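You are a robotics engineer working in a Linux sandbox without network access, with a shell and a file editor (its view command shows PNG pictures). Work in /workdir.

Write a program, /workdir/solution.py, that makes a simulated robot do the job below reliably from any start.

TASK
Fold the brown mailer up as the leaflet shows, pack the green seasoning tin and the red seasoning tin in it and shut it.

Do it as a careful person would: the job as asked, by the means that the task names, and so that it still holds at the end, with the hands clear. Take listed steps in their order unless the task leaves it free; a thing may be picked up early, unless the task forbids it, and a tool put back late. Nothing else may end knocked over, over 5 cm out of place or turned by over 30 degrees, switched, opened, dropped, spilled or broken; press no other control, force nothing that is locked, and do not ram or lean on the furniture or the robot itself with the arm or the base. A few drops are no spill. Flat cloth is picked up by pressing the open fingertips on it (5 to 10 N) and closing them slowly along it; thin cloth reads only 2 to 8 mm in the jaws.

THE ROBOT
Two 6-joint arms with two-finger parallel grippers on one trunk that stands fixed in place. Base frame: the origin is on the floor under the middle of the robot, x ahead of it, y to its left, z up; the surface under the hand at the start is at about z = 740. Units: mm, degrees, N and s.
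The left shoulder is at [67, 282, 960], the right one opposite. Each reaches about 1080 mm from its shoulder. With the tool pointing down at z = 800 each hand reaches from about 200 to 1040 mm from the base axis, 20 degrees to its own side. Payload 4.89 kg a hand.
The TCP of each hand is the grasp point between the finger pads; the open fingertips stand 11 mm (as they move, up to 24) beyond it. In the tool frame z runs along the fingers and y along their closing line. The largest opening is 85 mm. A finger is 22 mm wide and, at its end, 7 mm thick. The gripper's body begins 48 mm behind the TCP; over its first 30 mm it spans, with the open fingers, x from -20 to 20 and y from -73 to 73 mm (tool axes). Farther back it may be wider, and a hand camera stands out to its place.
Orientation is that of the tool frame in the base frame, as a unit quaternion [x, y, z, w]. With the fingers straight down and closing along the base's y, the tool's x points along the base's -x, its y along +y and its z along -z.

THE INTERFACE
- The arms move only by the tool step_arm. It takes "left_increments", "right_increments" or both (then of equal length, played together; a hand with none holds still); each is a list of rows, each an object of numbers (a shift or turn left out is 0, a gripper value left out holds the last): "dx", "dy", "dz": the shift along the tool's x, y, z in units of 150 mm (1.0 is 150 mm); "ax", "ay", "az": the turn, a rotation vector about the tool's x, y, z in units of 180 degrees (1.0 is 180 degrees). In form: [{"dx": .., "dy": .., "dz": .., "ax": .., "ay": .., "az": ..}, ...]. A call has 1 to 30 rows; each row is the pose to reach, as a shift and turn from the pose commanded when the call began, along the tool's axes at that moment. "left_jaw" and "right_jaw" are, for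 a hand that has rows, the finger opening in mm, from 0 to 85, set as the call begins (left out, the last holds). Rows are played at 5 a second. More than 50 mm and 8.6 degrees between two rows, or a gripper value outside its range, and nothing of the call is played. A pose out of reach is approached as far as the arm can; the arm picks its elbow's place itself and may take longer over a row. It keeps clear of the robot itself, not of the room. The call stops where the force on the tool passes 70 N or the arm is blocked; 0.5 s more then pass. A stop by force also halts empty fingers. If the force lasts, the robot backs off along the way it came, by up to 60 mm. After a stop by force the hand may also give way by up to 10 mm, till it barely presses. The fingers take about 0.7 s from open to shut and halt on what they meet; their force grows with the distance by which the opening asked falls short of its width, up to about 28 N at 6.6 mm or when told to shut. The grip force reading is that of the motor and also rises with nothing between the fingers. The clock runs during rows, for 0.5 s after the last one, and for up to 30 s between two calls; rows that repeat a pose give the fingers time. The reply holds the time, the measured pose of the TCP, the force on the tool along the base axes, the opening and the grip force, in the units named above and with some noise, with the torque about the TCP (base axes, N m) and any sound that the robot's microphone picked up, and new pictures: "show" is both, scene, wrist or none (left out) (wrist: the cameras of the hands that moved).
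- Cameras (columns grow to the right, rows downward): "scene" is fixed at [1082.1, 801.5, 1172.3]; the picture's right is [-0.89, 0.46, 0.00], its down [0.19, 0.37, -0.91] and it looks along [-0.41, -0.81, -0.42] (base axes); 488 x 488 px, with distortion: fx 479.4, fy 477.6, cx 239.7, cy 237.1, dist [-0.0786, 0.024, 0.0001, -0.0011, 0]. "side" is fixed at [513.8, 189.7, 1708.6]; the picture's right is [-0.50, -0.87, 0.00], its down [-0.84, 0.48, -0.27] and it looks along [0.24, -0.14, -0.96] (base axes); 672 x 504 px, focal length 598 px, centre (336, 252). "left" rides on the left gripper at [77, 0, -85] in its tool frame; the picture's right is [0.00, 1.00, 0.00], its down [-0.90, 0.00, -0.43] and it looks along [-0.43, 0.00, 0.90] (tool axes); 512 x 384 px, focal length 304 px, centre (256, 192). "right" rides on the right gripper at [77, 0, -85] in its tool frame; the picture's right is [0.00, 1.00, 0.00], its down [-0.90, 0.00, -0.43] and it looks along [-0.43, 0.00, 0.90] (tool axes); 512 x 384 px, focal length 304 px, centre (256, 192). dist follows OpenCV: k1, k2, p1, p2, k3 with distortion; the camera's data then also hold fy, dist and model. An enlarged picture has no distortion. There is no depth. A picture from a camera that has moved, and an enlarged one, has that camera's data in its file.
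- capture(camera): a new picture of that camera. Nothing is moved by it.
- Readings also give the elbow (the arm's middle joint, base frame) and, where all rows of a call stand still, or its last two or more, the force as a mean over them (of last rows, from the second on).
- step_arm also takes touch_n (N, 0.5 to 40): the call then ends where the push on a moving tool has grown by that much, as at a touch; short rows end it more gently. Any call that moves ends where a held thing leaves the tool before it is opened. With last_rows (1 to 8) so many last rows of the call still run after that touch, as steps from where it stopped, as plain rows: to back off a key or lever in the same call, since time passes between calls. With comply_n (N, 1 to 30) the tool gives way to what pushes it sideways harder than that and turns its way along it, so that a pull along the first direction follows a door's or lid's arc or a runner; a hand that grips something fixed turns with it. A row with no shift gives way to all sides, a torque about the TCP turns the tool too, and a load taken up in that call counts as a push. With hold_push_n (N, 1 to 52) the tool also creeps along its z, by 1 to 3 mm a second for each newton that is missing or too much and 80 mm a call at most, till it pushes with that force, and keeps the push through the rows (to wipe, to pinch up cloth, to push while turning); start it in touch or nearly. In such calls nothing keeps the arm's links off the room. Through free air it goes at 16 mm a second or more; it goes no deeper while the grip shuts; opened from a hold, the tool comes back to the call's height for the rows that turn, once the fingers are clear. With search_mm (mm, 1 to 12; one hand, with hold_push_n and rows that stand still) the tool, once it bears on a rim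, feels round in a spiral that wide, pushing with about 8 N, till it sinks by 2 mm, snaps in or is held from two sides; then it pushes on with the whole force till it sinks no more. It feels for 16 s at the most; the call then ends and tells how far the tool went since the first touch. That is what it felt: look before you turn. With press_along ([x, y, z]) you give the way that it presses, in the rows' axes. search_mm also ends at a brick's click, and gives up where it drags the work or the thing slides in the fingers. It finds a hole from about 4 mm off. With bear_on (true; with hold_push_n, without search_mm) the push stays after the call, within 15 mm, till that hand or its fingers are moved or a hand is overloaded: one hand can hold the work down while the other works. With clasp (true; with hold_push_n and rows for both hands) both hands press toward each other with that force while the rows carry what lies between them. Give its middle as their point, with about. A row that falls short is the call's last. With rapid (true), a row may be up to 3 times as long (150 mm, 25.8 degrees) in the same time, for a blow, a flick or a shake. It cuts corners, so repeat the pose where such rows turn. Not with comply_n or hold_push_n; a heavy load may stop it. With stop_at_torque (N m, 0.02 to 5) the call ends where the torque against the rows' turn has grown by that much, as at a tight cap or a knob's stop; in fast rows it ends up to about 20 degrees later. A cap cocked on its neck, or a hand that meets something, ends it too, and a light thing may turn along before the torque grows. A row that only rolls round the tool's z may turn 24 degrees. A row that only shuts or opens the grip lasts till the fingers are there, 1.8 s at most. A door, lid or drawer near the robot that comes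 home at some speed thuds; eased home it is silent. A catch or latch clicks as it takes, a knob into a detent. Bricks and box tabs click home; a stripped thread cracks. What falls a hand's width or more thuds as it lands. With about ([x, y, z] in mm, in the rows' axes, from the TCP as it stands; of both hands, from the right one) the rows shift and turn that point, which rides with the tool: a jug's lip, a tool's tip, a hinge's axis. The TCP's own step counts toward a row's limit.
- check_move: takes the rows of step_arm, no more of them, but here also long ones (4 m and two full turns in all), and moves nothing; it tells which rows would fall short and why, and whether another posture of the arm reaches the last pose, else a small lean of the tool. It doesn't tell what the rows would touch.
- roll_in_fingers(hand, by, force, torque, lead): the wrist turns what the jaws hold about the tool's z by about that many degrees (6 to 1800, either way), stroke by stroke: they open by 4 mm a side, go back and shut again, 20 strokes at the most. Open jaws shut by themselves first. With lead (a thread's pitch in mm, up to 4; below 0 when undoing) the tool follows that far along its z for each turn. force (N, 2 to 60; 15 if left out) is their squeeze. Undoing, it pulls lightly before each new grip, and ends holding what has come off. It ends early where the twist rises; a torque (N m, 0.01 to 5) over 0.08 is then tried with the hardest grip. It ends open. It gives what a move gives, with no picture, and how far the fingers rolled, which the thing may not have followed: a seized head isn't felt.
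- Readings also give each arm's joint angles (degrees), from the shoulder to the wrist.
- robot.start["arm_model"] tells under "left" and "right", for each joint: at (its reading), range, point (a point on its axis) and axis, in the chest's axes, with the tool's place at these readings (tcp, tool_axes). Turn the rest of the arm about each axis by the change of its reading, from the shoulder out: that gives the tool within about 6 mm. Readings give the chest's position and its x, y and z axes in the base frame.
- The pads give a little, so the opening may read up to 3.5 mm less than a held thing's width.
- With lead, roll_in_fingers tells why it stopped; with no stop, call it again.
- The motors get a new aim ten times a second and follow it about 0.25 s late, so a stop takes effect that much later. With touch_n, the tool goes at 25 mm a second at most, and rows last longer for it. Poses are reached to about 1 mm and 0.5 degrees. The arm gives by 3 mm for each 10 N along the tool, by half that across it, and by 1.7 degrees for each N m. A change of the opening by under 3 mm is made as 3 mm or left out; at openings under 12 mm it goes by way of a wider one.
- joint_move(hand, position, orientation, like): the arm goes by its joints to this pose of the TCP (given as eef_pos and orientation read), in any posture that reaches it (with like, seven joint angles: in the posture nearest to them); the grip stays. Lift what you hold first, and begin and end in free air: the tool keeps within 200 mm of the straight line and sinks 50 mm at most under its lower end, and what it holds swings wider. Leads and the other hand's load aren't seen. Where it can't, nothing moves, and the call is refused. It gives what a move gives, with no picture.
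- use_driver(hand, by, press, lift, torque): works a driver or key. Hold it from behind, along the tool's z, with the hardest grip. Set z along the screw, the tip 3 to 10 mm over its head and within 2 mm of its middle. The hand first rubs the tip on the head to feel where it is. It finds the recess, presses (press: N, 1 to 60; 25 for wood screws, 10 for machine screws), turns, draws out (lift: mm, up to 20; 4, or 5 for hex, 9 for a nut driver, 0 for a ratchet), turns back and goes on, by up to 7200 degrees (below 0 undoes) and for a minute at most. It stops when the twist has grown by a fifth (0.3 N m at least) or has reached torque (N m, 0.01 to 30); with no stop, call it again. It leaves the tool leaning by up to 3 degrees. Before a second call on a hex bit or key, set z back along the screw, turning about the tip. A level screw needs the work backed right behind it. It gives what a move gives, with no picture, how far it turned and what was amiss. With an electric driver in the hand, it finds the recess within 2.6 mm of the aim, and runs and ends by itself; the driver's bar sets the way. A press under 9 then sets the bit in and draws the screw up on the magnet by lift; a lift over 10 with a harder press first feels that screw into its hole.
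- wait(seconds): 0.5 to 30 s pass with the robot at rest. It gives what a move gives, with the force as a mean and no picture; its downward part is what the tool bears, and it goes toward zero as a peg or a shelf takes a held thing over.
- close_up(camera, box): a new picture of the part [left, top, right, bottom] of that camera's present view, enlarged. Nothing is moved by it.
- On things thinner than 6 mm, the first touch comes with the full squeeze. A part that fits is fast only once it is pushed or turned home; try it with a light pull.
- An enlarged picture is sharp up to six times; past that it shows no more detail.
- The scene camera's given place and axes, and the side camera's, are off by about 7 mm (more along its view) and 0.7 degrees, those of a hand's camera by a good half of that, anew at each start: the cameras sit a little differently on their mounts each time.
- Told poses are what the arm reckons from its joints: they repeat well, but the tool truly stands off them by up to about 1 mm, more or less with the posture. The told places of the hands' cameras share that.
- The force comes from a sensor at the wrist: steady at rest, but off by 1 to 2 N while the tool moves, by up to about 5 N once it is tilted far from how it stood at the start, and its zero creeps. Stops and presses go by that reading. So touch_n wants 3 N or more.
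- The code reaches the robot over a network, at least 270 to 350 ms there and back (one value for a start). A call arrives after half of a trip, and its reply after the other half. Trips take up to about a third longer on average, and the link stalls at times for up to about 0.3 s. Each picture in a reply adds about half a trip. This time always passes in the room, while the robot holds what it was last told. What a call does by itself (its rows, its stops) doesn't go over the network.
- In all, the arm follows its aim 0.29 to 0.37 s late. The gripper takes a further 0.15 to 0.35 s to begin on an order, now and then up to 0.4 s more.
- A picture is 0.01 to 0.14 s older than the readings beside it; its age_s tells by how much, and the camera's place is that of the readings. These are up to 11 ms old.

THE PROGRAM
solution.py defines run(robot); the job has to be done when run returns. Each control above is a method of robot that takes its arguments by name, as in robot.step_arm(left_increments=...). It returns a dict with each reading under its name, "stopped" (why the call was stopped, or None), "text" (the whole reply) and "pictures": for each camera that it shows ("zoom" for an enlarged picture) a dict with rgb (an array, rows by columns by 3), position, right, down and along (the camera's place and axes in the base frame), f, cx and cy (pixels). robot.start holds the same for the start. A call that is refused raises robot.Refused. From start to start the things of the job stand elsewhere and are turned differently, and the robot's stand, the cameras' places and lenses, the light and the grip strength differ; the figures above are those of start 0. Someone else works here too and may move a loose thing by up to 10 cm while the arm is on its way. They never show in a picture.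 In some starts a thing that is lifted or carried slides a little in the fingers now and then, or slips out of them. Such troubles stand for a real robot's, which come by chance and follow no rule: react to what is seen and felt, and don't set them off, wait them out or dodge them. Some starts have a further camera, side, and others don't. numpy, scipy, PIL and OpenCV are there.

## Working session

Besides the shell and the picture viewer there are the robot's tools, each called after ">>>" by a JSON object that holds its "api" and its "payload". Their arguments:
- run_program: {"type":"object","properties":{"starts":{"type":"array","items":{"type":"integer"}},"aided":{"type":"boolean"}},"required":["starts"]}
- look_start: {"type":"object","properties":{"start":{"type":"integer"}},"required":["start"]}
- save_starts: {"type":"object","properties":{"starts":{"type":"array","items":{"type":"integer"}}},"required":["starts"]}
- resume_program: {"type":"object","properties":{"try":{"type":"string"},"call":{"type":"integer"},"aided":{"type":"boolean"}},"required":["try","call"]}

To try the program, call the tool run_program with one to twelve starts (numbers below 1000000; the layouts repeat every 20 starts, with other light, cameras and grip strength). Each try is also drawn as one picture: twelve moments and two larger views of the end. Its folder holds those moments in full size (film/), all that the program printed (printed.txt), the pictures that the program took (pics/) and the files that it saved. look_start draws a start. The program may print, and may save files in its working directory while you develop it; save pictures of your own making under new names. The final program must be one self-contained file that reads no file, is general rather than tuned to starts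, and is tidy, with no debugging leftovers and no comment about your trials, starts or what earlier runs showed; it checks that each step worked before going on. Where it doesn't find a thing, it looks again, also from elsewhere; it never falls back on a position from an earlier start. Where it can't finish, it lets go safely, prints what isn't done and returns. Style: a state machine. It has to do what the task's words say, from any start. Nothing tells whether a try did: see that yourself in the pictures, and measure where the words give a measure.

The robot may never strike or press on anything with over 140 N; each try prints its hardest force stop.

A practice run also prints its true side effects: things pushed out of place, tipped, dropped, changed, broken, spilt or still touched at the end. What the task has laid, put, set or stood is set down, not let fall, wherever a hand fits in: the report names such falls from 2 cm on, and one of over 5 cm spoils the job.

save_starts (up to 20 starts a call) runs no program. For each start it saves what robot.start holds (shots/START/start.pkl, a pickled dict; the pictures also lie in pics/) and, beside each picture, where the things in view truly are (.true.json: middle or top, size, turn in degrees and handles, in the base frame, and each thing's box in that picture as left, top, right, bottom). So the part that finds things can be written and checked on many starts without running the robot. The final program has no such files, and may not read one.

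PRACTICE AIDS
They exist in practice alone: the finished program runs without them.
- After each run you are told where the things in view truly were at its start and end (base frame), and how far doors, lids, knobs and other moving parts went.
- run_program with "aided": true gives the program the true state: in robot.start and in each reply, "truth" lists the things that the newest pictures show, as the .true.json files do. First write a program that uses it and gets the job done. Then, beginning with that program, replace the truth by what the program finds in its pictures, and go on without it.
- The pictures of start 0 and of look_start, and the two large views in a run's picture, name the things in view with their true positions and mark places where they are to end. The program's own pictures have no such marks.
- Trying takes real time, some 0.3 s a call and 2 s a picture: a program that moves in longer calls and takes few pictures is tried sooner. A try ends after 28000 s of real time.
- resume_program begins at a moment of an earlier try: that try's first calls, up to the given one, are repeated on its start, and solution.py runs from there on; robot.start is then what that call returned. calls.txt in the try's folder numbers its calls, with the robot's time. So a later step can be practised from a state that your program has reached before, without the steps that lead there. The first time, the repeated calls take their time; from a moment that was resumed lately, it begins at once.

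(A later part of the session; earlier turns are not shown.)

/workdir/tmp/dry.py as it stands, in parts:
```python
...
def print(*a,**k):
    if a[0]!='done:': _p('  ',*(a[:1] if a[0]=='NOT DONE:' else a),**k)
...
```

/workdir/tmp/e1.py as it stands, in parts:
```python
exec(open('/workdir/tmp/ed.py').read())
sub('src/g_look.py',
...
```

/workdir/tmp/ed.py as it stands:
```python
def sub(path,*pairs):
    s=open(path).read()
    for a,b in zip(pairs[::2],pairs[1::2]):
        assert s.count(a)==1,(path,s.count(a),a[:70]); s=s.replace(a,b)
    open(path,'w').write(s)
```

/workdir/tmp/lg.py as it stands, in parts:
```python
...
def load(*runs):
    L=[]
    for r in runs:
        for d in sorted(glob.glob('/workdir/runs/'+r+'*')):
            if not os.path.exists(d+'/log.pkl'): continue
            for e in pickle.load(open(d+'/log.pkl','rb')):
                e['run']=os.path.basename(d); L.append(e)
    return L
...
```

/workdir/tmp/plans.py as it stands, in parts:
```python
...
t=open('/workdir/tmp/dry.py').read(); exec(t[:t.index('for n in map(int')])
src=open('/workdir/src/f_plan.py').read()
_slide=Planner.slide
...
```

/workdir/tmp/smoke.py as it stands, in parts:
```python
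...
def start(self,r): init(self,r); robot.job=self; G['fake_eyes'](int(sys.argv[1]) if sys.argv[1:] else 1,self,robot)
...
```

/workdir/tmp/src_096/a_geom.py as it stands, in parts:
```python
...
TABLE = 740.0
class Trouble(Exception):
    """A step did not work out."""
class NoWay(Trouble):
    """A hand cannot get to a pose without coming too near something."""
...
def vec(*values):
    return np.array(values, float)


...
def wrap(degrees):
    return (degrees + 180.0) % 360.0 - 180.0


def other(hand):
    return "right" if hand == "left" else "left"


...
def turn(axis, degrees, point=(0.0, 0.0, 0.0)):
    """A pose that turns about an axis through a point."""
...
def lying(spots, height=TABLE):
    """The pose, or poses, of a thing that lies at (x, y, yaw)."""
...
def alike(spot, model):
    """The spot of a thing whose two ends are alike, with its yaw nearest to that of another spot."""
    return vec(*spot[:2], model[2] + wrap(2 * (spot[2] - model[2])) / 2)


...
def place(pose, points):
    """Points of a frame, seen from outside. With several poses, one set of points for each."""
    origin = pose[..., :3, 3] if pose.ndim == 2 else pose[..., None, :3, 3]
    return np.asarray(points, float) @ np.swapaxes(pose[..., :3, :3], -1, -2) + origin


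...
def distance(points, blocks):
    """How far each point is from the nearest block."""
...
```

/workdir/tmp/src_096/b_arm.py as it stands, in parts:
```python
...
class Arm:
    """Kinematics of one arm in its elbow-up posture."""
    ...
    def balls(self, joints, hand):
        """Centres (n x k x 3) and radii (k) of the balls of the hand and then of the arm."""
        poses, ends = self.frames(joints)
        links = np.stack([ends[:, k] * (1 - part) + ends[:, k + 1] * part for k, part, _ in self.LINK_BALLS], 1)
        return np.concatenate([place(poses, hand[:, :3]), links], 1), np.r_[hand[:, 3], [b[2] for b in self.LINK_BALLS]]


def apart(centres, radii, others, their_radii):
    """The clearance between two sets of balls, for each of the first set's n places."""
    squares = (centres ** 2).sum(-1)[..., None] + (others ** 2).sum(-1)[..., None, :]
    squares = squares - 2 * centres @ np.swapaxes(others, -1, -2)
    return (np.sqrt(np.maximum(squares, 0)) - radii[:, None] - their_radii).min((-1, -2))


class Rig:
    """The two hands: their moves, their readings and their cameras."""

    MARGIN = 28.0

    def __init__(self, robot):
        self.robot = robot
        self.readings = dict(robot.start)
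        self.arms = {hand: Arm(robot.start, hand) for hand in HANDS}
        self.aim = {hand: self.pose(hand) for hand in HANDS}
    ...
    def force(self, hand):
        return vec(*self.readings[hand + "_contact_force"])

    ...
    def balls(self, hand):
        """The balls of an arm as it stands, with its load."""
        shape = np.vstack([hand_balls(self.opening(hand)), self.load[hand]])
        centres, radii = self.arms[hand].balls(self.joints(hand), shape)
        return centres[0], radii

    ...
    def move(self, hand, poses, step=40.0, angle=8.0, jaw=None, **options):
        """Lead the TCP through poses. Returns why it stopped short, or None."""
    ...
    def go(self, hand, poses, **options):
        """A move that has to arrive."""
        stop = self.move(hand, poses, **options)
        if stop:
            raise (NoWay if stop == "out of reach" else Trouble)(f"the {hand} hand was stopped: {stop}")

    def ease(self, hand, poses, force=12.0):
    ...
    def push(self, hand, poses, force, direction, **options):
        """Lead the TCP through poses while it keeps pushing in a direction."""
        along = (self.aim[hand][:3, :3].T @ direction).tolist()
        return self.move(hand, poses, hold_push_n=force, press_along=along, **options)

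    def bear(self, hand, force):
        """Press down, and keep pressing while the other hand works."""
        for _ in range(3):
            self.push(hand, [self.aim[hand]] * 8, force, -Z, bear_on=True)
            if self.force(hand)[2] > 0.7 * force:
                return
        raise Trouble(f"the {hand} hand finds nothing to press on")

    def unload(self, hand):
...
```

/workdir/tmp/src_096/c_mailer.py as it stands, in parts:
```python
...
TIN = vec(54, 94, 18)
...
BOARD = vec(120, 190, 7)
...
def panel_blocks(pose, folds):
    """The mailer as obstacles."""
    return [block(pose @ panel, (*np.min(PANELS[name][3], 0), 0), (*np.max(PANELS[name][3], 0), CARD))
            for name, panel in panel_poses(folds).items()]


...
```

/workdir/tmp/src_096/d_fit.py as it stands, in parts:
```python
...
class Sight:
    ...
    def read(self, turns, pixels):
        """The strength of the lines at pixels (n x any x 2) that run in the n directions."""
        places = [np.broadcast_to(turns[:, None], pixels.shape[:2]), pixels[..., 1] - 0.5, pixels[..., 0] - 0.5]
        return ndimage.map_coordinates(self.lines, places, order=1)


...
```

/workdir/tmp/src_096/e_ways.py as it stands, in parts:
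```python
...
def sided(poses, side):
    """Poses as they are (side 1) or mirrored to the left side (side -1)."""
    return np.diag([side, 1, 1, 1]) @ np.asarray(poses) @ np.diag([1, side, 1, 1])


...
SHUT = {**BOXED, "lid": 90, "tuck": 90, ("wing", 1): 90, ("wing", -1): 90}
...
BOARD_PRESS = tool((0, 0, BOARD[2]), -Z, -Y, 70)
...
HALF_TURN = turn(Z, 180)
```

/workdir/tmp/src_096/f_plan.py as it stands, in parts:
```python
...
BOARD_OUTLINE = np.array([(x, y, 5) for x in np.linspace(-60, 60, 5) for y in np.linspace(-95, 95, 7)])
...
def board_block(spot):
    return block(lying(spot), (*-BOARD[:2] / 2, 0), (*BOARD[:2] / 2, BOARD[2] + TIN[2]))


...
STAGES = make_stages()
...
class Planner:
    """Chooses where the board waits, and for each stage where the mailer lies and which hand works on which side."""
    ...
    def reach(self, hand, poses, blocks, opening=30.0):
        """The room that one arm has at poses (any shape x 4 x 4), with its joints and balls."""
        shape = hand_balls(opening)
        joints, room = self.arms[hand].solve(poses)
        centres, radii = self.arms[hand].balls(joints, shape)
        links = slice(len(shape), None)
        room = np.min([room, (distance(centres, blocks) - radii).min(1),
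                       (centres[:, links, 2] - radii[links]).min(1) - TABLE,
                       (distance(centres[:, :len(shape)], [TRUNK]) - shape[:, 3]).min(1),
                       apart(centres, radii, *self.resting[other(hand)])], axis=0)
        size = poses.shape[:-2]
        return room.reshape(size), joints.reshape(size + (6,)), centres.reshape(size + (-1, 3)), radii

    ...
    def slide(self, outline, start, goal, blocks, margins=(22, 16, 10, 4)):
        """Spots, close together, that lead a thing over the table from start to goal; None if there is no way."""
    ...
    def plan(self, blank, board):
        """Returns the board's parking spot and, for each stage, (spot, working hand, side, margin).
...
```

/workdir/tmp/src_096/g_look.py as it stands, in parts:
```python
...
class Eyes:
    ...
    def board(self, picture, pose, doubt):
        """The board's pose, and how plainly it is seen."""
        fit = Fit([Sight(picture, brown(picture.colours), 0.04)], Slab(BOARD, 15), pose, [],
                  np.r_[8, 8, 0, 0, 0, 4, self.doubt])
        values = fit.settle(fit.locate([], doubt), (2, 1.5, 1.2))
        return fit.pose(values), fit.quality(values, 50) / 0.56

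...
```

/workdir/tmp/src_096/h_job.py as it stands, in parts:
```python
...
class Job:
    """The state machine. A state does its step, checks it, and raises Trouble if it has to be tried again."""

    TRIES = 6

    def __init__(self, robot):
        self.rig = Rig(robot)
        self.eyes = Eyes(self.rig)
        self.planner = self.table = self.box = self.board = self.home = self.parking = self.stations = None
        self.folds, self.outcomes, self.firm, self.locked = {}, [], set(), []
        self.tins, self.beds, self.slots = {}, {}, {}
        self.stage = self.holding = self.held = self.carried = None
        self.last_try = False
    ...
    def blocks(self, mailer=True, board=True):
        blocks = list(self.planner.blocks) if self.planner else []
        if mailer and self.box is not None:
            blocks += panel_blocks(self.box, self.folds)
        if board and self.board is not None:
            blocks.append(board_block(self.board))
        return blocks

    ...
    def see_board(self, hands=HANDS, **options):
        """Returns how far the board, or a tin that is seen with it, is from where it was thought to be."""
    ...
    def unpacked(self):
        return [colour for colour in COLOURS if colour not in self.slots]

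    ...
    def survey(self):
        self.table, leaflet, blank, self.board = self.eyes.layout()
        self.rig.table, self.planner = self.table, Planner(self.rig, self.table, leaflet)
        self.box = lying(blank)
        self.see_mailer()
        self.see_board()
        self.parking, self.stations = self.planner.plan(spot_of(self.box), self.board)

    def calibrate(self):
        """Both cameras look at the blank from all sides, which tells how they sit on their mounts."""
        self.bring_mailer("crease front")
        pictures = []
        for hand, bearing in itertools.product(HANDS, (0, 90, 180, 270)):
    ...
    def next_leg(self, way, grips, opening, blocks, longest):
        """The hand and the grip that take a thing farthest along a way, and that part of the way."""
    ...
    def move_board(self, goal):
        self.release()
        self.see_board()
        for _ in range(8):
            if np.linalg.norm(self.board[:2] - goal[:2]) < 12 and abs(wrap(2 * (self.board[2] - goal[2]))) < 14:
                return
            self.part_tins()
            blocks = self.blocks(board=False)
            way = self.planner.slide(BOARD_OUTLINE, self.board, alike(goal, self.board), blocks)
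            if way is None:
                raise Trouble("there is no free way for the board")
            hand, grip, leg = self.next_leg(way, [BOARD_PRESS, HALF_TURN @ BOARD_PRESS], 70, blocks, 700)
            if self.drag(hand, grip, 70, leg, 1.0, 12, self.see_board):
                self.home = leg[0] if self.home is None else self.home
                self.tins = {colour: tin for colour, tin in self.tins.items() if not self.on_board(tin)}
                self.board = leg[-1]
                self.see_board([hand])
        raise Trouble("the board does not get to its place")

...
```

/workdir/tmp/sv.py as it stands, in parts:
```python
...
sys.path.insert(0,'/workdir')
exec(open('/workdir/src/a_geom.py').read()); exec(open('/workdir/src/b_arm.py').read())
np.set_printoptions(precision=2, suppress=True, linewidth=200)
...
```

View /workdir/tmp/m.png

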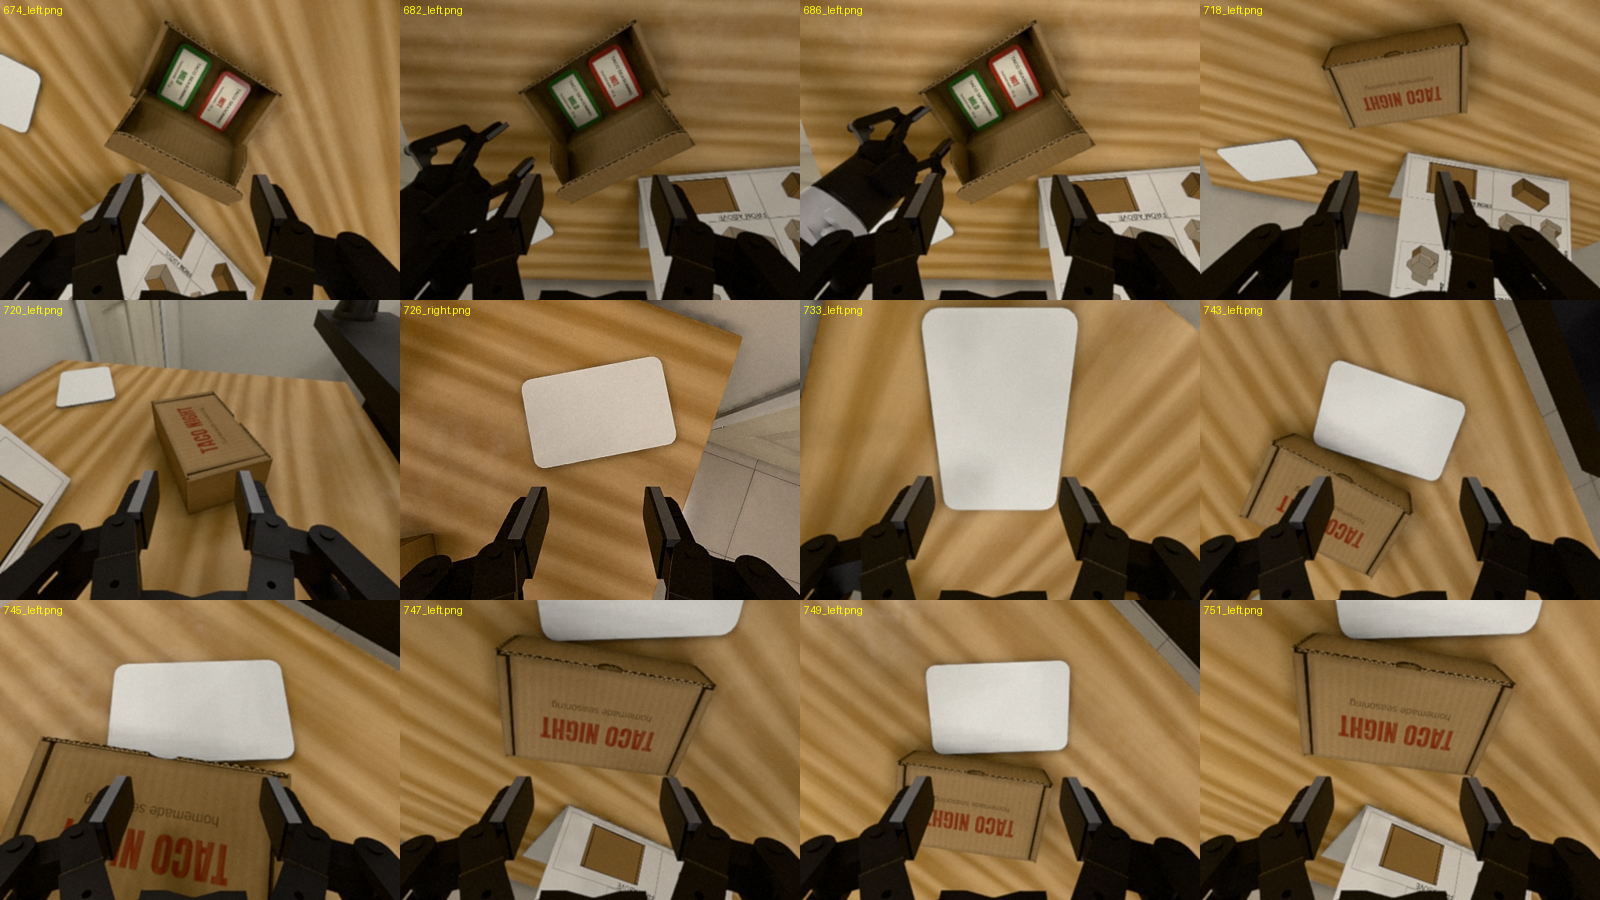

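```bash
cd /workdir && cat tmp/dry.py tmp/dryall.sh; cat tmp/ed.py
```

```text
exec(open('/workdir/tmp/lg.py').read())
import time,traceback,inspect
LAY=pickle.load(open('/workdir/tmp/layouts.pkl','rb'))
class Fake:
    class Refused(Exception): pass
    def __init__(s,n):
        s.start=pickle.load(open('/workdir/shots/%d/start.pkl'%n,'rb')); s.arms={h:Arm(s.start,h) for h in HANDS}; s.r=dict(s.start); s.calls=0; s.rows=0; s.cmd={}; s.notes=[]; s.caps=0
        for h in HANDS:
            s.cmd[h]=shift(s.r[h+'_eef_pos']); s.cmd[h][:3,:3]=Rotation.from_quat(s.r[h+'_orientation']).as_matrix()
    def reply(s,**k): s.calls+=1; return dict(s.r,**{'stopped':None,'text':'',**k})
    def wait(s,seconds): return s.reply()
    def capture(s,camera): s.caps+=1; return s.reply()
    def step_arm(s,**a):
        h='left' if 'left_increments' in a else 'right'; P=[]; who=[f.name for f in traceback.extract_stack()]
        for r in a[h+'_increments']:
            T=shift(r['dx']*150,r['dy']*150,r['dz']*150); T[:3,:3]=Rotation.from_rotvec(vec(r['ax'],r['ay'],r['az'])*np.pi).as_matrix(); P.append(s.cmd[h]@T)
        s.rows+=len(P); stop=None; text=''
        if 'touch_n' in a and 'touch' in who: P=[shift(0,0,8)@P[-1]]; stop='touch'
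        j,room=s.arms[h].solve(np.array([s.cmd[h]]+P)); where=[w for w in who if hasattr(Job,w) or hasattr(Eyes,w)][-2:]
        if room[1:].min()<0: s.notes.append('%s reach %.0f %s %s %s'%(h,room[1:].min(),where,who[-6:-3],j[room.argmin()]))
        if abs(np.diff(j,axis=0)).max()>60: s.notes.append('%s jump %s'%(h,where))
        if s.job.planner:
            shape=hand_balls(30); c,rad=s.arms[h].balls(j[1:],shape); o=s.job.rig.balls(other(h)); k=len(shape)-3
            m={'room':(distance(c,s.job.planner.blocks)-rad).min(),'arms':min(apart(c[:,k:],rad[k:],*o).min(),apart(c,rad,o[0][k:],o[1][k:]).min()),'table':(c[:,k:,2]-rad[k:]).min()-TABLE,'hands':apart(c,rad,*o).min()+12}
            for key,v in m.items():
                if v<0: s.notes.append('%s %s %.0f %s'%(h,key,v,where))
        s.cmd[h]=P[-1]; s.r[h+'_eef_pos']=P[-1][:3,3].tolist(); s.r[h+'_orientation']=Rotation.from_matrix(P[-1][:3,:3]).as_quat().tolist(); s.r[h+'_joint angles']=np.insert(j[-1],2,0).tolist()
        s.r[h+'_contact_force']=[0,0,a['hold_push_n'] if a.get('bear_on') else 0]
        if h+'_jaw' in a:
            w=a[h+'_jaw']; s.r[h+'_grip_width']=9.1 if w<9 and ('hold' in who or 'roll_side' in who) and 'transfer' not in who else 3.1 if w==0 and 'fold_tuck' in who and 'hold' not in who else 54 if w==40 and 'pick' in who else w
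        if 'roll_side' in who and a.get('hold_push_n',0)>40: text='heard: click, click'
        return s.reply(stopped=stop,text=text)
def fake_eyes(n,job,robot):
    l=LAY[n]; rng=np.random.default_rng(n+SEED)
    def layout(self):
        for h in HANDS: self.rig.fly(h,tool((440,310*self.rig.arms[h].side,1250),-Z,-X,85),[],jaw=85)
        return lying(l['table']+rng.normal(0,1,3)*(5,5,.5)),lying(l['leaflet']+rng.normal(0,1,3)*(4,4,1)),l['blank'].copy(),l['board'].copy()
    Eyes.layout=layout; Eyes.capture=lambda self,hand:self.rig.call('capture',camera=hand)
    Eyes.mailer=lambda self,p,box,folds,*a,**k:(box@lying(rng.normal(0,1,3)*(1,1,.3),0),1.5,{})
    Eyes.board=lambda self,p,pose,d:(pose,1.5); Eyes.calibrate=lambda self,p,box:box; Eyes.held_tin=lambda self,p,c:(TIN_GRIP,2)
    Eyes.tin=lambda self,p,c,pose,d:(lying(job.board,TABLE+7)@shift(0,50 if c=='red' else -50,0)@turn(Z,90) if gap(pose,lying(job.board,TABLE+7))[0]<20 else pose,2)
    class P:
        def __init__(s,h): s.hand=h; s.camera=job.rig.pose(h)@job.eyes.mounts[h]; s.opening=job.rig.opening(h); s.others=job.rig.balls(other(h))
    Eyes.capture=lambda self,hand:self.rig.call('capture',camera=hand) and P(hand)
    if os.path.exists('/workdir/tmp/dry_more.py'): exec(open('/workdir/tmp/dry_more.py').read(),{**globals(),**locals()})
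SEED=int(os.environ.get('SEED',0))
_p=print
def print(*a,**k):
    if a[0]!='done:': _p('  ',*(a[:1] if a[0]=='NOT DONE:' else a),**k)
for n in map(int,sys.argv[1:]):
    t=time.time(); robot=Fake(n); job=robot.job=Job(robot); fake_eyes(n,job,robot); job.TRIES=int(os.environ.get('TRIES',1))
    job.give_up=lambda s:None
    try: job.run()
    except Exception: traceback.print_exc()
    _p(n,'%.0fs calls %d m%d spots %d'%(time.time()-t,robot.calls,min(v[3] for v in job.stations.values()) if job.stations else 0,len({tuple(v[0]) for v in (job.stations or {}).values()})),robot.notes[:9],flush=True)
cd /workdir; (python3 tmp/dry.py 0 1 2 3 4 5 6 7 8 9 > tmp/o1.txt 2>&1 & python3 tmp/dry.py 10 11 12 13 14 15 16 17 18 19 > tmp/o2.txt 2>&1; wait); cat tmp/o1.txt tmp/o2.txt | cut -c1-330
def sub(path,*pairs):
    s=open(path).read()
    for a,b in zip(pairs[::2],pairs[1::2]):
        assert s.count(a)==1,(path,s.count(a),a[:70]); s=s.replace(a,b)
    open(path,'w').write(s)
```

```bash
cd /workdir && cat > tmp/u9.py <<'EOF'
exec(open('/workdir/tmp/lg.py').read())
import time
LAY=pickle.load(open('/workdir/tmp/layouts.pkl','rb')); SEED=int(os.environ.get('SEED',0))
class R:
    def __init__(s,n): s.start=pickle.load(open('/workdir/shots/%d/start.pkl'%n,'rb'))
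for n in map(int,sys.argv[1:]):
    l=LAY[n]; rng=np.random.default_rng(n+SEED); rig=Rig(R(n)); t=time.time()
    P=Planner(rig,lying(l['table']+rng.normal(0,1,3)*(5,5,.5)),lying(l['leaflet']+rng.normal(0,1,3)*(4,4,1)))
    parking,st=P.plan(l['blank'].copy(),l['board'].copy()); out=[]
    for name,(spot,hand,side,m) in st.items():
        S=STAGES[name]
        for h,poses,tag in ((hand,S.work,'w'),(other(hand),S.held,'h')):
            if not len(poses): continue
            _,_,c,r=P.reach(h,lying(spot)@sided(poses,side),P.blocks); k=-len(Arm.LINK_BALLS); c,r=c[:,k:],r[k:]
            tb=(c[...,2]-r).min()-TABLE; b=(distance(c,[board_block(parking)])-r).min()
            o=place(lying(spot),S.outline*(side,1,1)); ml=apart(c,r,o,np.zeros(len(o))).min()
            if tb<65 or b<40 or ml<40: out.append('%s/%s t%.0f b%.0f m%.0f'%(name,tag,tb,b,ml))
    print(n,'%.0fs'%(time.time()-t),'m%d'%min(v[3] for v in st.values()),'spots',len({tuple(v[0]) for v in st.values()}),out,flush=True)
EOF
export OMP_NUM_THREADS=1; (python3 tmp/u9.py 0 1 2 3 4 5 6 7 8 9 > tmp/o1.txt 2>&1 & python3 tmp/u9.py 10 11 12 13 14 15 16 17 18 19 > tmp/o2.txt 2>&1; wait); cat tmp/o1.txt tmp/o2.txt | cut -c1-250
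```

```text
0 40s m31 spots 3 ['tuck/w t50 b107 m53', 'front/w t150 b299 m15']
1 21s m22 spots 5 ['tuck/w t52 b364 m55', 'front/w t150 b370 m23']
2 31s m30 spots 3 ['tuck/w t51 b137 m54']
3 20s m23 spots 5 ['tuck/w t52 b373 m55']
4 37s m27 spots 3 ['pack/w t150 b289 m11', 'tuck/w t53 b261 m27', 'front/w t150 b310 m28']
5 45s m22 spots 2 ['tuck/w t50 b433 m53', 'front/h t23 b182 m143', 'crease front/h t46 b95 m75']
6 24s m23 spots 4 ['front/w t150 b472 m23']
7 38s m28 spots 4 ['tuck/w t52 b363 m55']
8 45s m32 spots 2 ['tuck/w t51 b109 m54', 'front/w t150 b364 m20', 'crease front/h t62 b331 m79']
9 21s m24 spots 4 ['tuck/w t51 b341 m54']
10 44s m28 spots 3 ['pack/w t150 b358 m31']
11 35s m33 spots 4 ['tuck/w t50 b249 m53', 'front/w t150 b216 m28', 'back/h t49 b95 m93', 'crease front/h t43 b18 m73']
12 33s m33 spots 4 ['tuck/w t56 b337 m13']
13 34s m23 spots 3 ['tuck/w t50 b413 m53', 'front/w t150 b316 m32']
14 23s m31 spots 4 ['tuck/w t52 b497 m32', 'front/w t150 b356 m15', 'crease front/h t45 b295 m74']
15 33s m17 spots 3 ['tuck/w t54 b274 m58', 'front/h t29 b582 m142', 'crease front/h t50 b477 m76']
16 31s m12 spots 3 ['tuck/w t49 b318 m53']
17 38s m32 spots 4 ['tuck/w t51 b489 m55', 'front/w t150 b287 m28']
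18 40s m33 spots 3 ['tuck/w t51 b162 m55', 'back/h t55 b484 m93', 'crease front/h t43 b296 m73']
19 42s m26 spots 3 ['pack/w t150 b269 m11', 'tuck/w t53 b227 m29', 'front/w t150 b281 m28']
```

```bash
cd /workdir && cat > tmp/p1.py <<'EOF'
exec(open('/workdir/tmp/ed.py').read())
sub('/workdir/src/f_plan.py',
'''        """The room that one arm has at poses (any shape x 4 x 4), with its joints and balls."""
''','''        """The room that one arm has at poses (any shape x 4 x 4), with its joints and balls.

        The arm's links have to stay higher than the tins, wherever those lie.
        """
''',
'''radii[links]).min(1) - TABLE,''','''radii[links]).min(1) - TABLE - BOARD[2] - TIN[2],''')
EOF
python3 tmp/p1.py; head -5 tmp/lg.py; export OMP_NUM_THREADS=1; (python3 tmp/u9.py 0 1 2 3 4 5 6 7 8 9 > tmp/o1.txt 2>&1 & python3 tmp/u9.py 10 11 12 13 14 15 16 17 18 19 > tmp/o2.txt 2>&1; wait); cat tmp/o1.txt tmp/o2.txt | cut -c1-250
```

```text
import pickle,glob,sys,os
import numpy as np, cv2
_s=''.join(open(f).read() for f in sorted(glob.glob('/workdir/src/*.py')))
exec(compile(_s,'src','exec'),globals())
np.set_printoptions(precision=1, suppress=True, linewidth=200)
0 51s m31 spots 3 ['tuck/w t60 b371 m6', 'front/w t150 b299 m15']
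1 30s m22 spots 5 ['pack/w t150 b299 m28', 'front/w t150 b370 m23']
2 43s m25 spots 3 ['tuck/w t51 b137 m54']
3 28s m23 spots 5 ['tuck/w t52 b373 m55']
4 49s m27 spots 3 ['pack/w t150 b289 m11', 'tuck/w t61 b543 m64', 'front/w t150 b310 m28']
5 62s m30 spots 2 ['pack/w t150 b257 m11', 'tuck/w t61 b502 m64', 'front/w t150 b338 m20', 'crease front/h t62 b284 m79']
6 32s m23 spots 4 ['front/w t150 b472 m23']
7 48s m26 spots 4 ['tuck/w t52 b363 m55']
8 50s m28 spots 2 ['tuck/w t53 b96 m57', 'front/w t150 b364 m20', 'crease front/h t62 b331 m79']
9 27s m25 spots 4 ['tuck/w t54 b313 m58']
10 49s m28 spots 3 ['pack/w t150 b358 m31']
11 46s m18 spots 4 ['tuck/w t50 b534 m53', 'front/w t150 b336 m20']
12 39s m31 spots 4 ['tuck/w t56 b337 m13']
13 48s m23 spots 3 ['tuck/w t50 b413 m53', 'front/w t150 b316 m32']
14 31s m31 spots 4 ['tuck/w t58 b131 m61', 'front/w t150 b356 m15']
15 49s m15 spots 3 ['tuck/w t59 b370 m7']
16 43s m27 spots 4 ['tuck/w t59 b305 m7', 'front/w t150 b366 m30']
17 52s m26 spots 4 ['tuck/w t51 b489 m55', 'front/w t150 b287 m28']
18 47s m32 spots 3 ['tuck/w t58 b117 m61']
19 52s m26 spots 3 ['pack/w t150 b269 m11', 'tuck/w t59 b529 m62', 'front/w t150 b281 m28']
```

```bash
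cd /workdir && cp tmp/src_096/f_plan.py src/f_plan.py && cat > tmp/p1.py <<'EOF'
exec(open('/workdir/tmp/ed.py').read())
sub('/workdir/src/f_plan.py',
'''        """The room that one arm has at poses (any shape x 4 x 4), with its joints and balls."""
''','''        """The room that one arm has at poses (any shape x 4 x 4), with its joints and balls.

        The arm's links stay higher than the tins, wherever those lie. Heights are well known, and count threefold.
        """
''',
'''        room = np.min([room, (distance(centres, blocks) - radii).min(1),
                       (centres[:, links, 2] - radii[links]).min(1) - TABLE,
''','''        over_tins = (centres[:, links, 2] - radii[links]).min(1) - TABLE - BOARD[2] - TIN[2]
        room = np.min([room, (distance(centres, blocks) - radii).min(1), 3 * (over_tins - 10),
''')
EOF
python3 tmp/p1.py; export OMP_NUM_THREADS=1; (python3 tmp/u9.py 0 1 2 3 4 5 6 7 8 9 > tmp/o1.txt 2>&1 & python3 tmp/u9.py 10 11 12 13 14 15 16 17 18 19 > tmp/o2.txt 2>&1; wait); cat tmp/o1.txt tmp/o2.txt | cut -c1-250
```

```text
0 53s m31 spots 3 ['tuck/w t50 b107 m53', 'front/w t150 b299 m15']
1 29s m22 spots 5 ['tuck/w t52 b364 m55', 'front/w t150 b370 m23']
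2 44s m30 spots 3 ['tuck/w t51 b137 m54']
3 29s m23 spots 5 ['tuck/w t52 b373 m55']
4 46s m27 spots 3 ['pack/w t150 b289 m11', 'tuck/w t53 b261 m27', 'front/w t150 b310 m28']
5 63s m32 spots 2 ['pack/w t150 b275 m11', 'tuck/w t54 b244 m22', 'front/w t150 b338 m20', 'crease front/h t62 b284 m79']
6 27s m23 spots 4 ['front/w t150 b472 m23']
7 48s m28 spots 4 ['tuck/w t52 b363 m55']
8 51s m32 spots 2 ['tuck/w t51 b109 m54', 'front/w t150 b364 m20', 'crease front/h t62 b331 m79']
9 27s m24 spots 4 ['tuck/w t51 b341 m54']
10 58s m28 spots 3 ['pack/w t150 b358 m31']
11 45s m23 spots 4 ['tuck/w t50 b249 m53', 'front/w t150 b216 m28', 'back/h t47 b108 m93', 'crease front/h t43 b18 m73']
12 40s m33 spots 4 ['tuck/w t56 b337 m13']
13 44s m23 spots 3 ['tuck/w t50 b413 m53', 'front/w t150 b316 m32']
14 33s m28 spots 4 ['tuck/w t52 b497 m32', 'front/w t150 b356 m15', 'crease front/h t45 b295 m74']
15 50s m15 spots 3 ['tuck/w t54 b274 m58']
16 42s m12 spots 3 ['tuck/w t49 b318 m53']
17 49s m32 spots 4 ['tuck/w t51 b489 m55', 'front/w t150 b287 m28']
18 46s m23 spots 3 ['tuck/w t51 b115 m55', 'back/h t47 b383 m93', 'crease front/h t43 b185 m74']
19 41s m26 spots 3 ['pack/w t150 b269 m11', 'tuck/w t53 b227 m29', 'front/w t150 b281 m28']
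```

```bash
cd /workdir && grep -H trouble runs/09[67]_*/printed.txt runs/089_*/printed.txt runs/093_*/printed.txt runs/085_*/printed.txt | sed 's/runs.//; s/.printed.txt//' | cut -c1-130 | uniq -c
```

```text
      1 096_start200:trouble (crease the tuck flap): the edge still lies on the table
      2 096_start202:trouble (crease the first side): the edge still lies on the table
      1 096_start203:trouble (pack the green tin): the left hand was stopped: stopped in row 4 (left hand): the held thing left the tool; 
      1 096_start212:trouble (pack the green tin): the left hand was stopped: stopped in row 4 (left hand): the held thing left the tool; 
      1 096_start216:trouble (crease the tuck flap): the edge still lies on the table
      2 096_start216:trouble (crease the second side): the edge still lies on the table
      1 096_start216:trouble (pack the red tin): the left hand was stopped: stopped in row 23 (left hand): the held thing left the tool; t
      2 097_start207:trouble (crease the tuck flap): the edge still lies on the table
      1 097_start208:trouble (crease the tuck flap): the edge still lies on the table
      6 097_start211:trouble (fold the front wall up): the right hand finds nothing to press on
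      1 097_start217:trouble (pack the red tin): the left hand was stopped: stopped in row 7 (left hand): the held thing left the tool; th
      1 097_start217:trouble (pack the red tin): the tin has slid in the fingers
      1 097_start217:trouble (pack the red tin): the left hand was stopped: stopped in row 19 (left hand): the held thing left the tool; t
      1 097_start217:trouble (pack the red tin): the tin has slid in the fingers
      1 097_start223:trouble (crease the second side): the edge still lies on the table
      6 097_start223:trouble (put the board back): neither hand can move the thing on
      1 097_start229:trouble (fold the tuck flap): the tuck flap does not stay folded, with the lid leaning back
      4 089_start100:trouble (roll the first side over): the side wall is not locked
      1 089_start100:trouble (pack the green tin): the right hand was stopped: stopped in row 18 (right hand): the held thing left the too
      1 089_start100:trouble (pack the red tin): the right hand was stopped: stopped in row 23 (right hand): the held thing left the tool;
      1 089_start103:trouble (roll the first side over): the right hand was stopped: stopped in row 10 (left hand): the force on the tool 
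      1 089_start103:trouble (roll the first side over): the side wall is not locked
      2 089_start103:trouble (crease the second side): the right hand was stopped: out of reach
      1 089_start103:trouble (fold the tuck flap): the tuck flap does not stay folded, with the lid leaning back
      1 089_start104:trouble (pack the green tin): the right hand was stopped: stopped in row 26 (right hand): the held thing left the too
      1 089_start104:trouble (pack the red tin): the right hand was stopped: stopped in row 12 (right hand): the held thing left the tool;
      1 089_start116:trouble (crease the second side): the edge still lies on the table
      2 089_start117:trouble (crease the second side): the edge still lies on the table
      1 093_start100:trouble (pack the green tin): the right hand was stopped: stopped in row 4 (right hand): the held thing left the tool
      1 093_start100:trouble (pack the green tin): the right hand was stopped: stopped in row 20 (right hand): the held thing left the too
      1 093_start103:trouble (lean the lid clear of the second side): the right hand finds no clear way
      1 093_start103:trouble (lean the lid clear of the second side): the mailer is not found
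      6 093_start103:trouble (fold the other wing in): the right hand finds no clear way
      1 093_start103:trouble (put the board back): the right hand finds no clear way
      1 093_start121:trouble (pack the red tin): the left hand was stopped: stopped in row 27 (left hand): the held thing left the tool; t
      6 093_start129:trouble (move the board aside): the left hand was stopped: stopped in row 9 (left hand): the force on the tool change
      1 093_start130:trouble (fold the tuck flap): the tuck flap does not stay folded, with the lid leaning back
      1 093_start135:trouble (fold the tuck flap): the tuck flap does not stay folded, with the lid leaning back
      1 093_start135:trouble (pack the green tin): the left hand was stopped: stopped in row 8 (left hand): the held thing left the tool; 
      1 093_start138:trouble (crease the first side): the edge still lies on the table
      1 093_start140:trouble (pack the green tin): the right hand was stopped: stopped in row 7 (right hand): the held thing left the tool
      1 093_start140:trouble (pack the green tin): the tin has slid in the fingers
      1 085_start23:trouble (pack the red tin): the left hand was stopped: stopped in row 11 (left hand): the held thing left the tool; th
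      1 085_start23:trouble (pack the red tin): the tin does not come to rest where it should
      1 085_start29:trouble (crease the second side): the edge still lies on the table
      1 085_start55:trouble (crease the second side): the edge still lies on the table
```

```bash
cd /workdir && grep -h -o "the arm was blocked[^;]*" runs/*/notes.txt runs/*/printed.txt | cut -c1-70 | sort | uniq -c; grep -l "arm was blocked" runs/*/notes.txt runs/*/printed.txt | tr '\n' ' '; cat > tmp/u10.py <<'EOF'
exec(open('/workdir/tmp/lg.py').read())
LAY=pickle.load(open('/workdir/tmp/layouts.pkl','rb'))
class R:
    def __init__(s,n): s.start=pickle.load(open('/workdir/shots/%d/start.pkl'%n,'rb'))
for n in map(int,sys.argv[1:]):
    l=LAY[n]; job=Job(R(n)); job.table=lying(l['table']); P=job.planner=Planner(job.rig,job.table,lying(l['leaflet']))
    parking,st=P.plan(l['blank'].copy(),l['board'].copy()); job.folds=dict(SHUT); print(n,'parking',parking,'home',l['board'],'end',st['shut'])
    rng=np.random.default_rng(0)
    for name,outline in (('plain',BOARD_OUTLINE),('hand',np.vstack([BOARD_OUTLINE,[(x,y,60) for x in (-76,76) for y in (-20,0,20)]]))):
        res=[]
        for k in range(14):
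            job.box=lying(st['shut'][0]+rng.normal(0,1,3)*(6,6,1.5)); blocks=job.blocks(board=False); job.board=parking.copy(); goal=l['board']
            for leg_no in range(4):
                if np.linalg.norm(job.board[:2]-goal[:2])<12: break
                way=P.slide(outline,job.board,alike(goal,job.board),blocks)
                if way is None: leg_no=-1; break
                try: hand,grip,leg=job.next_leg(way,[BOARD_PRESS,HALF_TURN@BOARD_PRESS],70,blocks,700)
                except NoWay: leg_no=-2; break
                job.board=leg[-1]; cl=distance(place(lying(leg),BOARD_OUTLINE),panel_blocks(job.box,job.folds)).min()
            res.append('%d:%.0f'%(leg_no,cl))
        print('  ',name,' '.join(res))
EOF
export OMP_NUM_THREADS=1; python3 tmp/u10.py 3 9 & python3 tmp/u10.py 1 16 > tmp/o2.txt; wait; cat tmp/o2.txt
```

```text
      8 the arm was blocked (forearm on somethi
     16 the arm was blocked (forearm on something outside)
runs/098_start211/notes.txt runs/098_start211/printed.txt 3 parking [825. 200.  31.] home [356. 341.  31.] end (array([ 525.,  200., -120.]), 'left', -1, np.float64(41.46875))
   plain 1:32 2:51 2:54 1:26 2:36 1:28 1:28 1:14 1:17 2:45 1:27 1:24 1:24 1:23
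   hand 2:42 2:41 2:54 1:28 1:15 2:57 2:48 1:30 1:27 2:37 1:30 2:43 2:43 2:44
9 parking [850. 450. 178.] home [388. 341. 178.] end (array([550., 200., -90.]), 'left', -1, np.float64(37.34375))
   plain 1:25 1:27 1:47 2:38 1:29 1:32 1:29 1:37 1:24 1:33 1:25 1:26 1:30 1:24
   hand 1:36 1:23 1:30 1:37 1:39 1:26 1:31 1:24 1:24 1:29 1:37 1:39 1:33 1:24
1 parking [ 825.  125. -120.] home [ 527.  309. -120.] end (array([450., 125., -90.]), 'right', 1, np.float64(25.046875))
   plain 1:25 1:27 1:19 1:32 1:33 1:30 1:22 1:24 1:22 1:30 1:29 1:22 1:27 1:26
   hand 1:20 1:23 2:16 1:32 1:31 1:32 1:36 1:28 1:17 1:35 1:29 1:34 -2:20 1:32
16 parking [ 875.  100. -136.] home [ 499.  288. -136.] end (array([ 600.,  100., -135.]), 'right', 1, np.float64(41.0625))
   plain 1:39 1:22 1:28 1:38 1:23 1:32 1:23 1:23 1:40 1:23 1:37 1:32 1:34 1:37
   hand 1:25 1:32 1:20 1:23 2:45 1:42 1:39 1:43 1:17 1:37 1:16 1:23 1:15 1:35
```

```bash
cd /workdir && cat > tmp/p2.py <<'EOF'
exec(open('/workdir/tmp/ed.py').read())
sub('/workdir/src/h_job.py',
'''    TRIES = 6
''','''    TRIES = 8
''',
'''        self.see_board()
        for _ in range(8):
            if np.linalg.norm(self.board[:2] - goal[:2]) < 12 and abs(wrap(2 * (self.board[2] - goal[2]))) < 14:
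                return
''','''        self.see_board()
        grips = [turn(Z, angle) @ BOARD_PRESS for angle in range(0, 360, 180 if self.unpacked() else 90)]
        for _ in range(8):
            off = self.board - alike(goal, self.board)
            if max(np.linalg.norm(off[:2]) / 12, abs(off[2]) / 7) < (3 if self.last_try else 1):
                return
''',
'''self.next_leg(way, [BOARD_PRESS, HALF_TURN @ BOARD_PRESS], 70, blocks, 700)''','''self.next_leg(way, grips, 70, blocks, 700)''')
sub('/workdir/src/b_arm.py',
'''        stop = self.move(hand, poses, **options)
        if stop:
            raise (NoWay if stop == "out of reach" else Trouble)(f"the {hand} hand was stopped: {stop}")
''','''        stop = self.move(hand, poses, **options)
        if stop:
            raise (NoWay if barred(stop) else Trouble)(f"the {hand} hand was stopped: {stop}")
''',
'''            self.push(hand, [self.aim[hand]] * 8, force, -Z, bear_on=True)
            if self.force(hand)[2] > 0.7 * force:
                return
        raise Trouble(f"the {hand} hand finds nothing to press on")
''','''            stop = self.push(hand, [self.aim[hand]] * 8, force, -Z, bear_on=True)
            if self.force(hand)[2] > 0.7 * force:
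                return
            if stop and barred(stop):
                break
        raise NoWay(f"the {hand} hand cannot press down here")
''',
'''class Rig:
''','''def barred(stop):
    """Whether a move was stopped because the arm cannot go there."""
    return stop == "out of reach" or "arm was blocked" in stop


class Rig:
''')
EOF
python3 tmp/p2.py; grep -n "def alike" -A8 src/a_geom.py; cat > tmp/u10.py <<'EOF'
exec(open('/workdir/tmp/lg.py').read())
LAY=pickle.load(open('/workdir/tmp/layouts.pkl','rb'))
class R:
    def __init__(s,n): s.start=pickle.load(open('/workdir/shots/%d/start.pkl'%n,'rb'))
for n,parking,end in ((3,vec(825,200,31),vec(498,403,-59)),(3,vec(825,200,31),vec(525,200,-120)),(1,vec(825,125,-120),vec(450,125,-90))):
    l=LAY[n]; job=Job(R(n)); job.table=lying(l['table']); P=job.planner=Planner(job.rig,job.table,lying(l['leaflet']))
    job.folds=dict(SHUT); rng=np.random.default_rng(0)
    for step in (180,90):
        res=[]
        for k in range(20):
            job.box=lying(end+rng.normal(0,1,3)*(6,6,1.5)); blocks=job.blocks(board=False); job.board=parking.copy(); goal=l['board']
            for leg_no in range(6):
                if np.linalg.norm(job.board[:2]-goal[:2])<12: break
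                way=P.slide(BOARD_OUTLINE,job.board,alike(goal,job.board),blocks)
                if way is None: leg_no=-1; break
                try: hand,grip,leg=job.next_leg(way,[turn(Z,a)@BOARD_PRESS for a in range(0,360,step)],70,blocks,700)
                except NoWay: leg_no=-2; break
                job.board=leg[-1]; cl=distance(place(lying(leg),BOARD_OUTLINE),panel_blocks(job.box,job.folds)).min()
            res.append('%d:%.0f'%(leg_no,cl))
        print(n,step,' '.join(res))
EOF
OMP_NUM_THREADS=1 python3 tmp/u10.py
```

```text
85:def alike(spot, model):
86-    """The spot of a thing whose two ends are alike, with its yaw nearest to that of another spot."""
87-    return vec(*spot[:2], model[2] + wrap(2 * (spot[2] - model[2])) / 2)
88-
89-
90-def gap(a, b):
91-    """The distance and the angle between two poses."""
92-    spin = np.clip((np.trace(a[:3, :3].T @ b[:3, :3]) - 1) / 2, -1, 1)
93-    return np.linalg.norm(a[:3, 3] - b[:3, 3]), np.degrees(np.arccos(spin))
3 180 1:24 2:36 1:31 1:27 1:23 2:32 1:28 1:28 1:23 1:32 1:24 1:29 1:33 1:32 1:23 1:24 1:22 1:30 1:32 1:27
3 90 1:28 1:23 1:23 1:26 1:27 1:26 1:34 1:25 1:28 1:22 1:34 1:32 1:23 1:27 2:32 1:28 1:26 1:38 1:33 1:42
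3 180 1:36 1:26 2:54 2:44 1:30 1:25 2:48 2:58 2:54 2:45 2:45 1:30 2:45 1:24 2:18 2:41 2:53 1:33 2:40 1:34
3 90 1:30 1:22 2:53 1:20 2:52 2:36 1:26 1:17 2:37 1:13 1:26 2:43 2:53 1:28 2:50 1:29 2:37 2:45 2:53 2:49
1 180 1:25 1:27 1:19 1:32 1:33 1:30 1:22 1:24 1:22 1:30 1:29 1:22 1:27 1:26 1:20 1:22 -2:19 1:28 1:27 1:29
1 90 1:32 1:24 1:17 1:31 1:25 1:32 1:21 1:29 1:26 1:24 1:22 1:26 1:27 1:27 1:31 1:32 1:30 1:25 1:26 1:22
```

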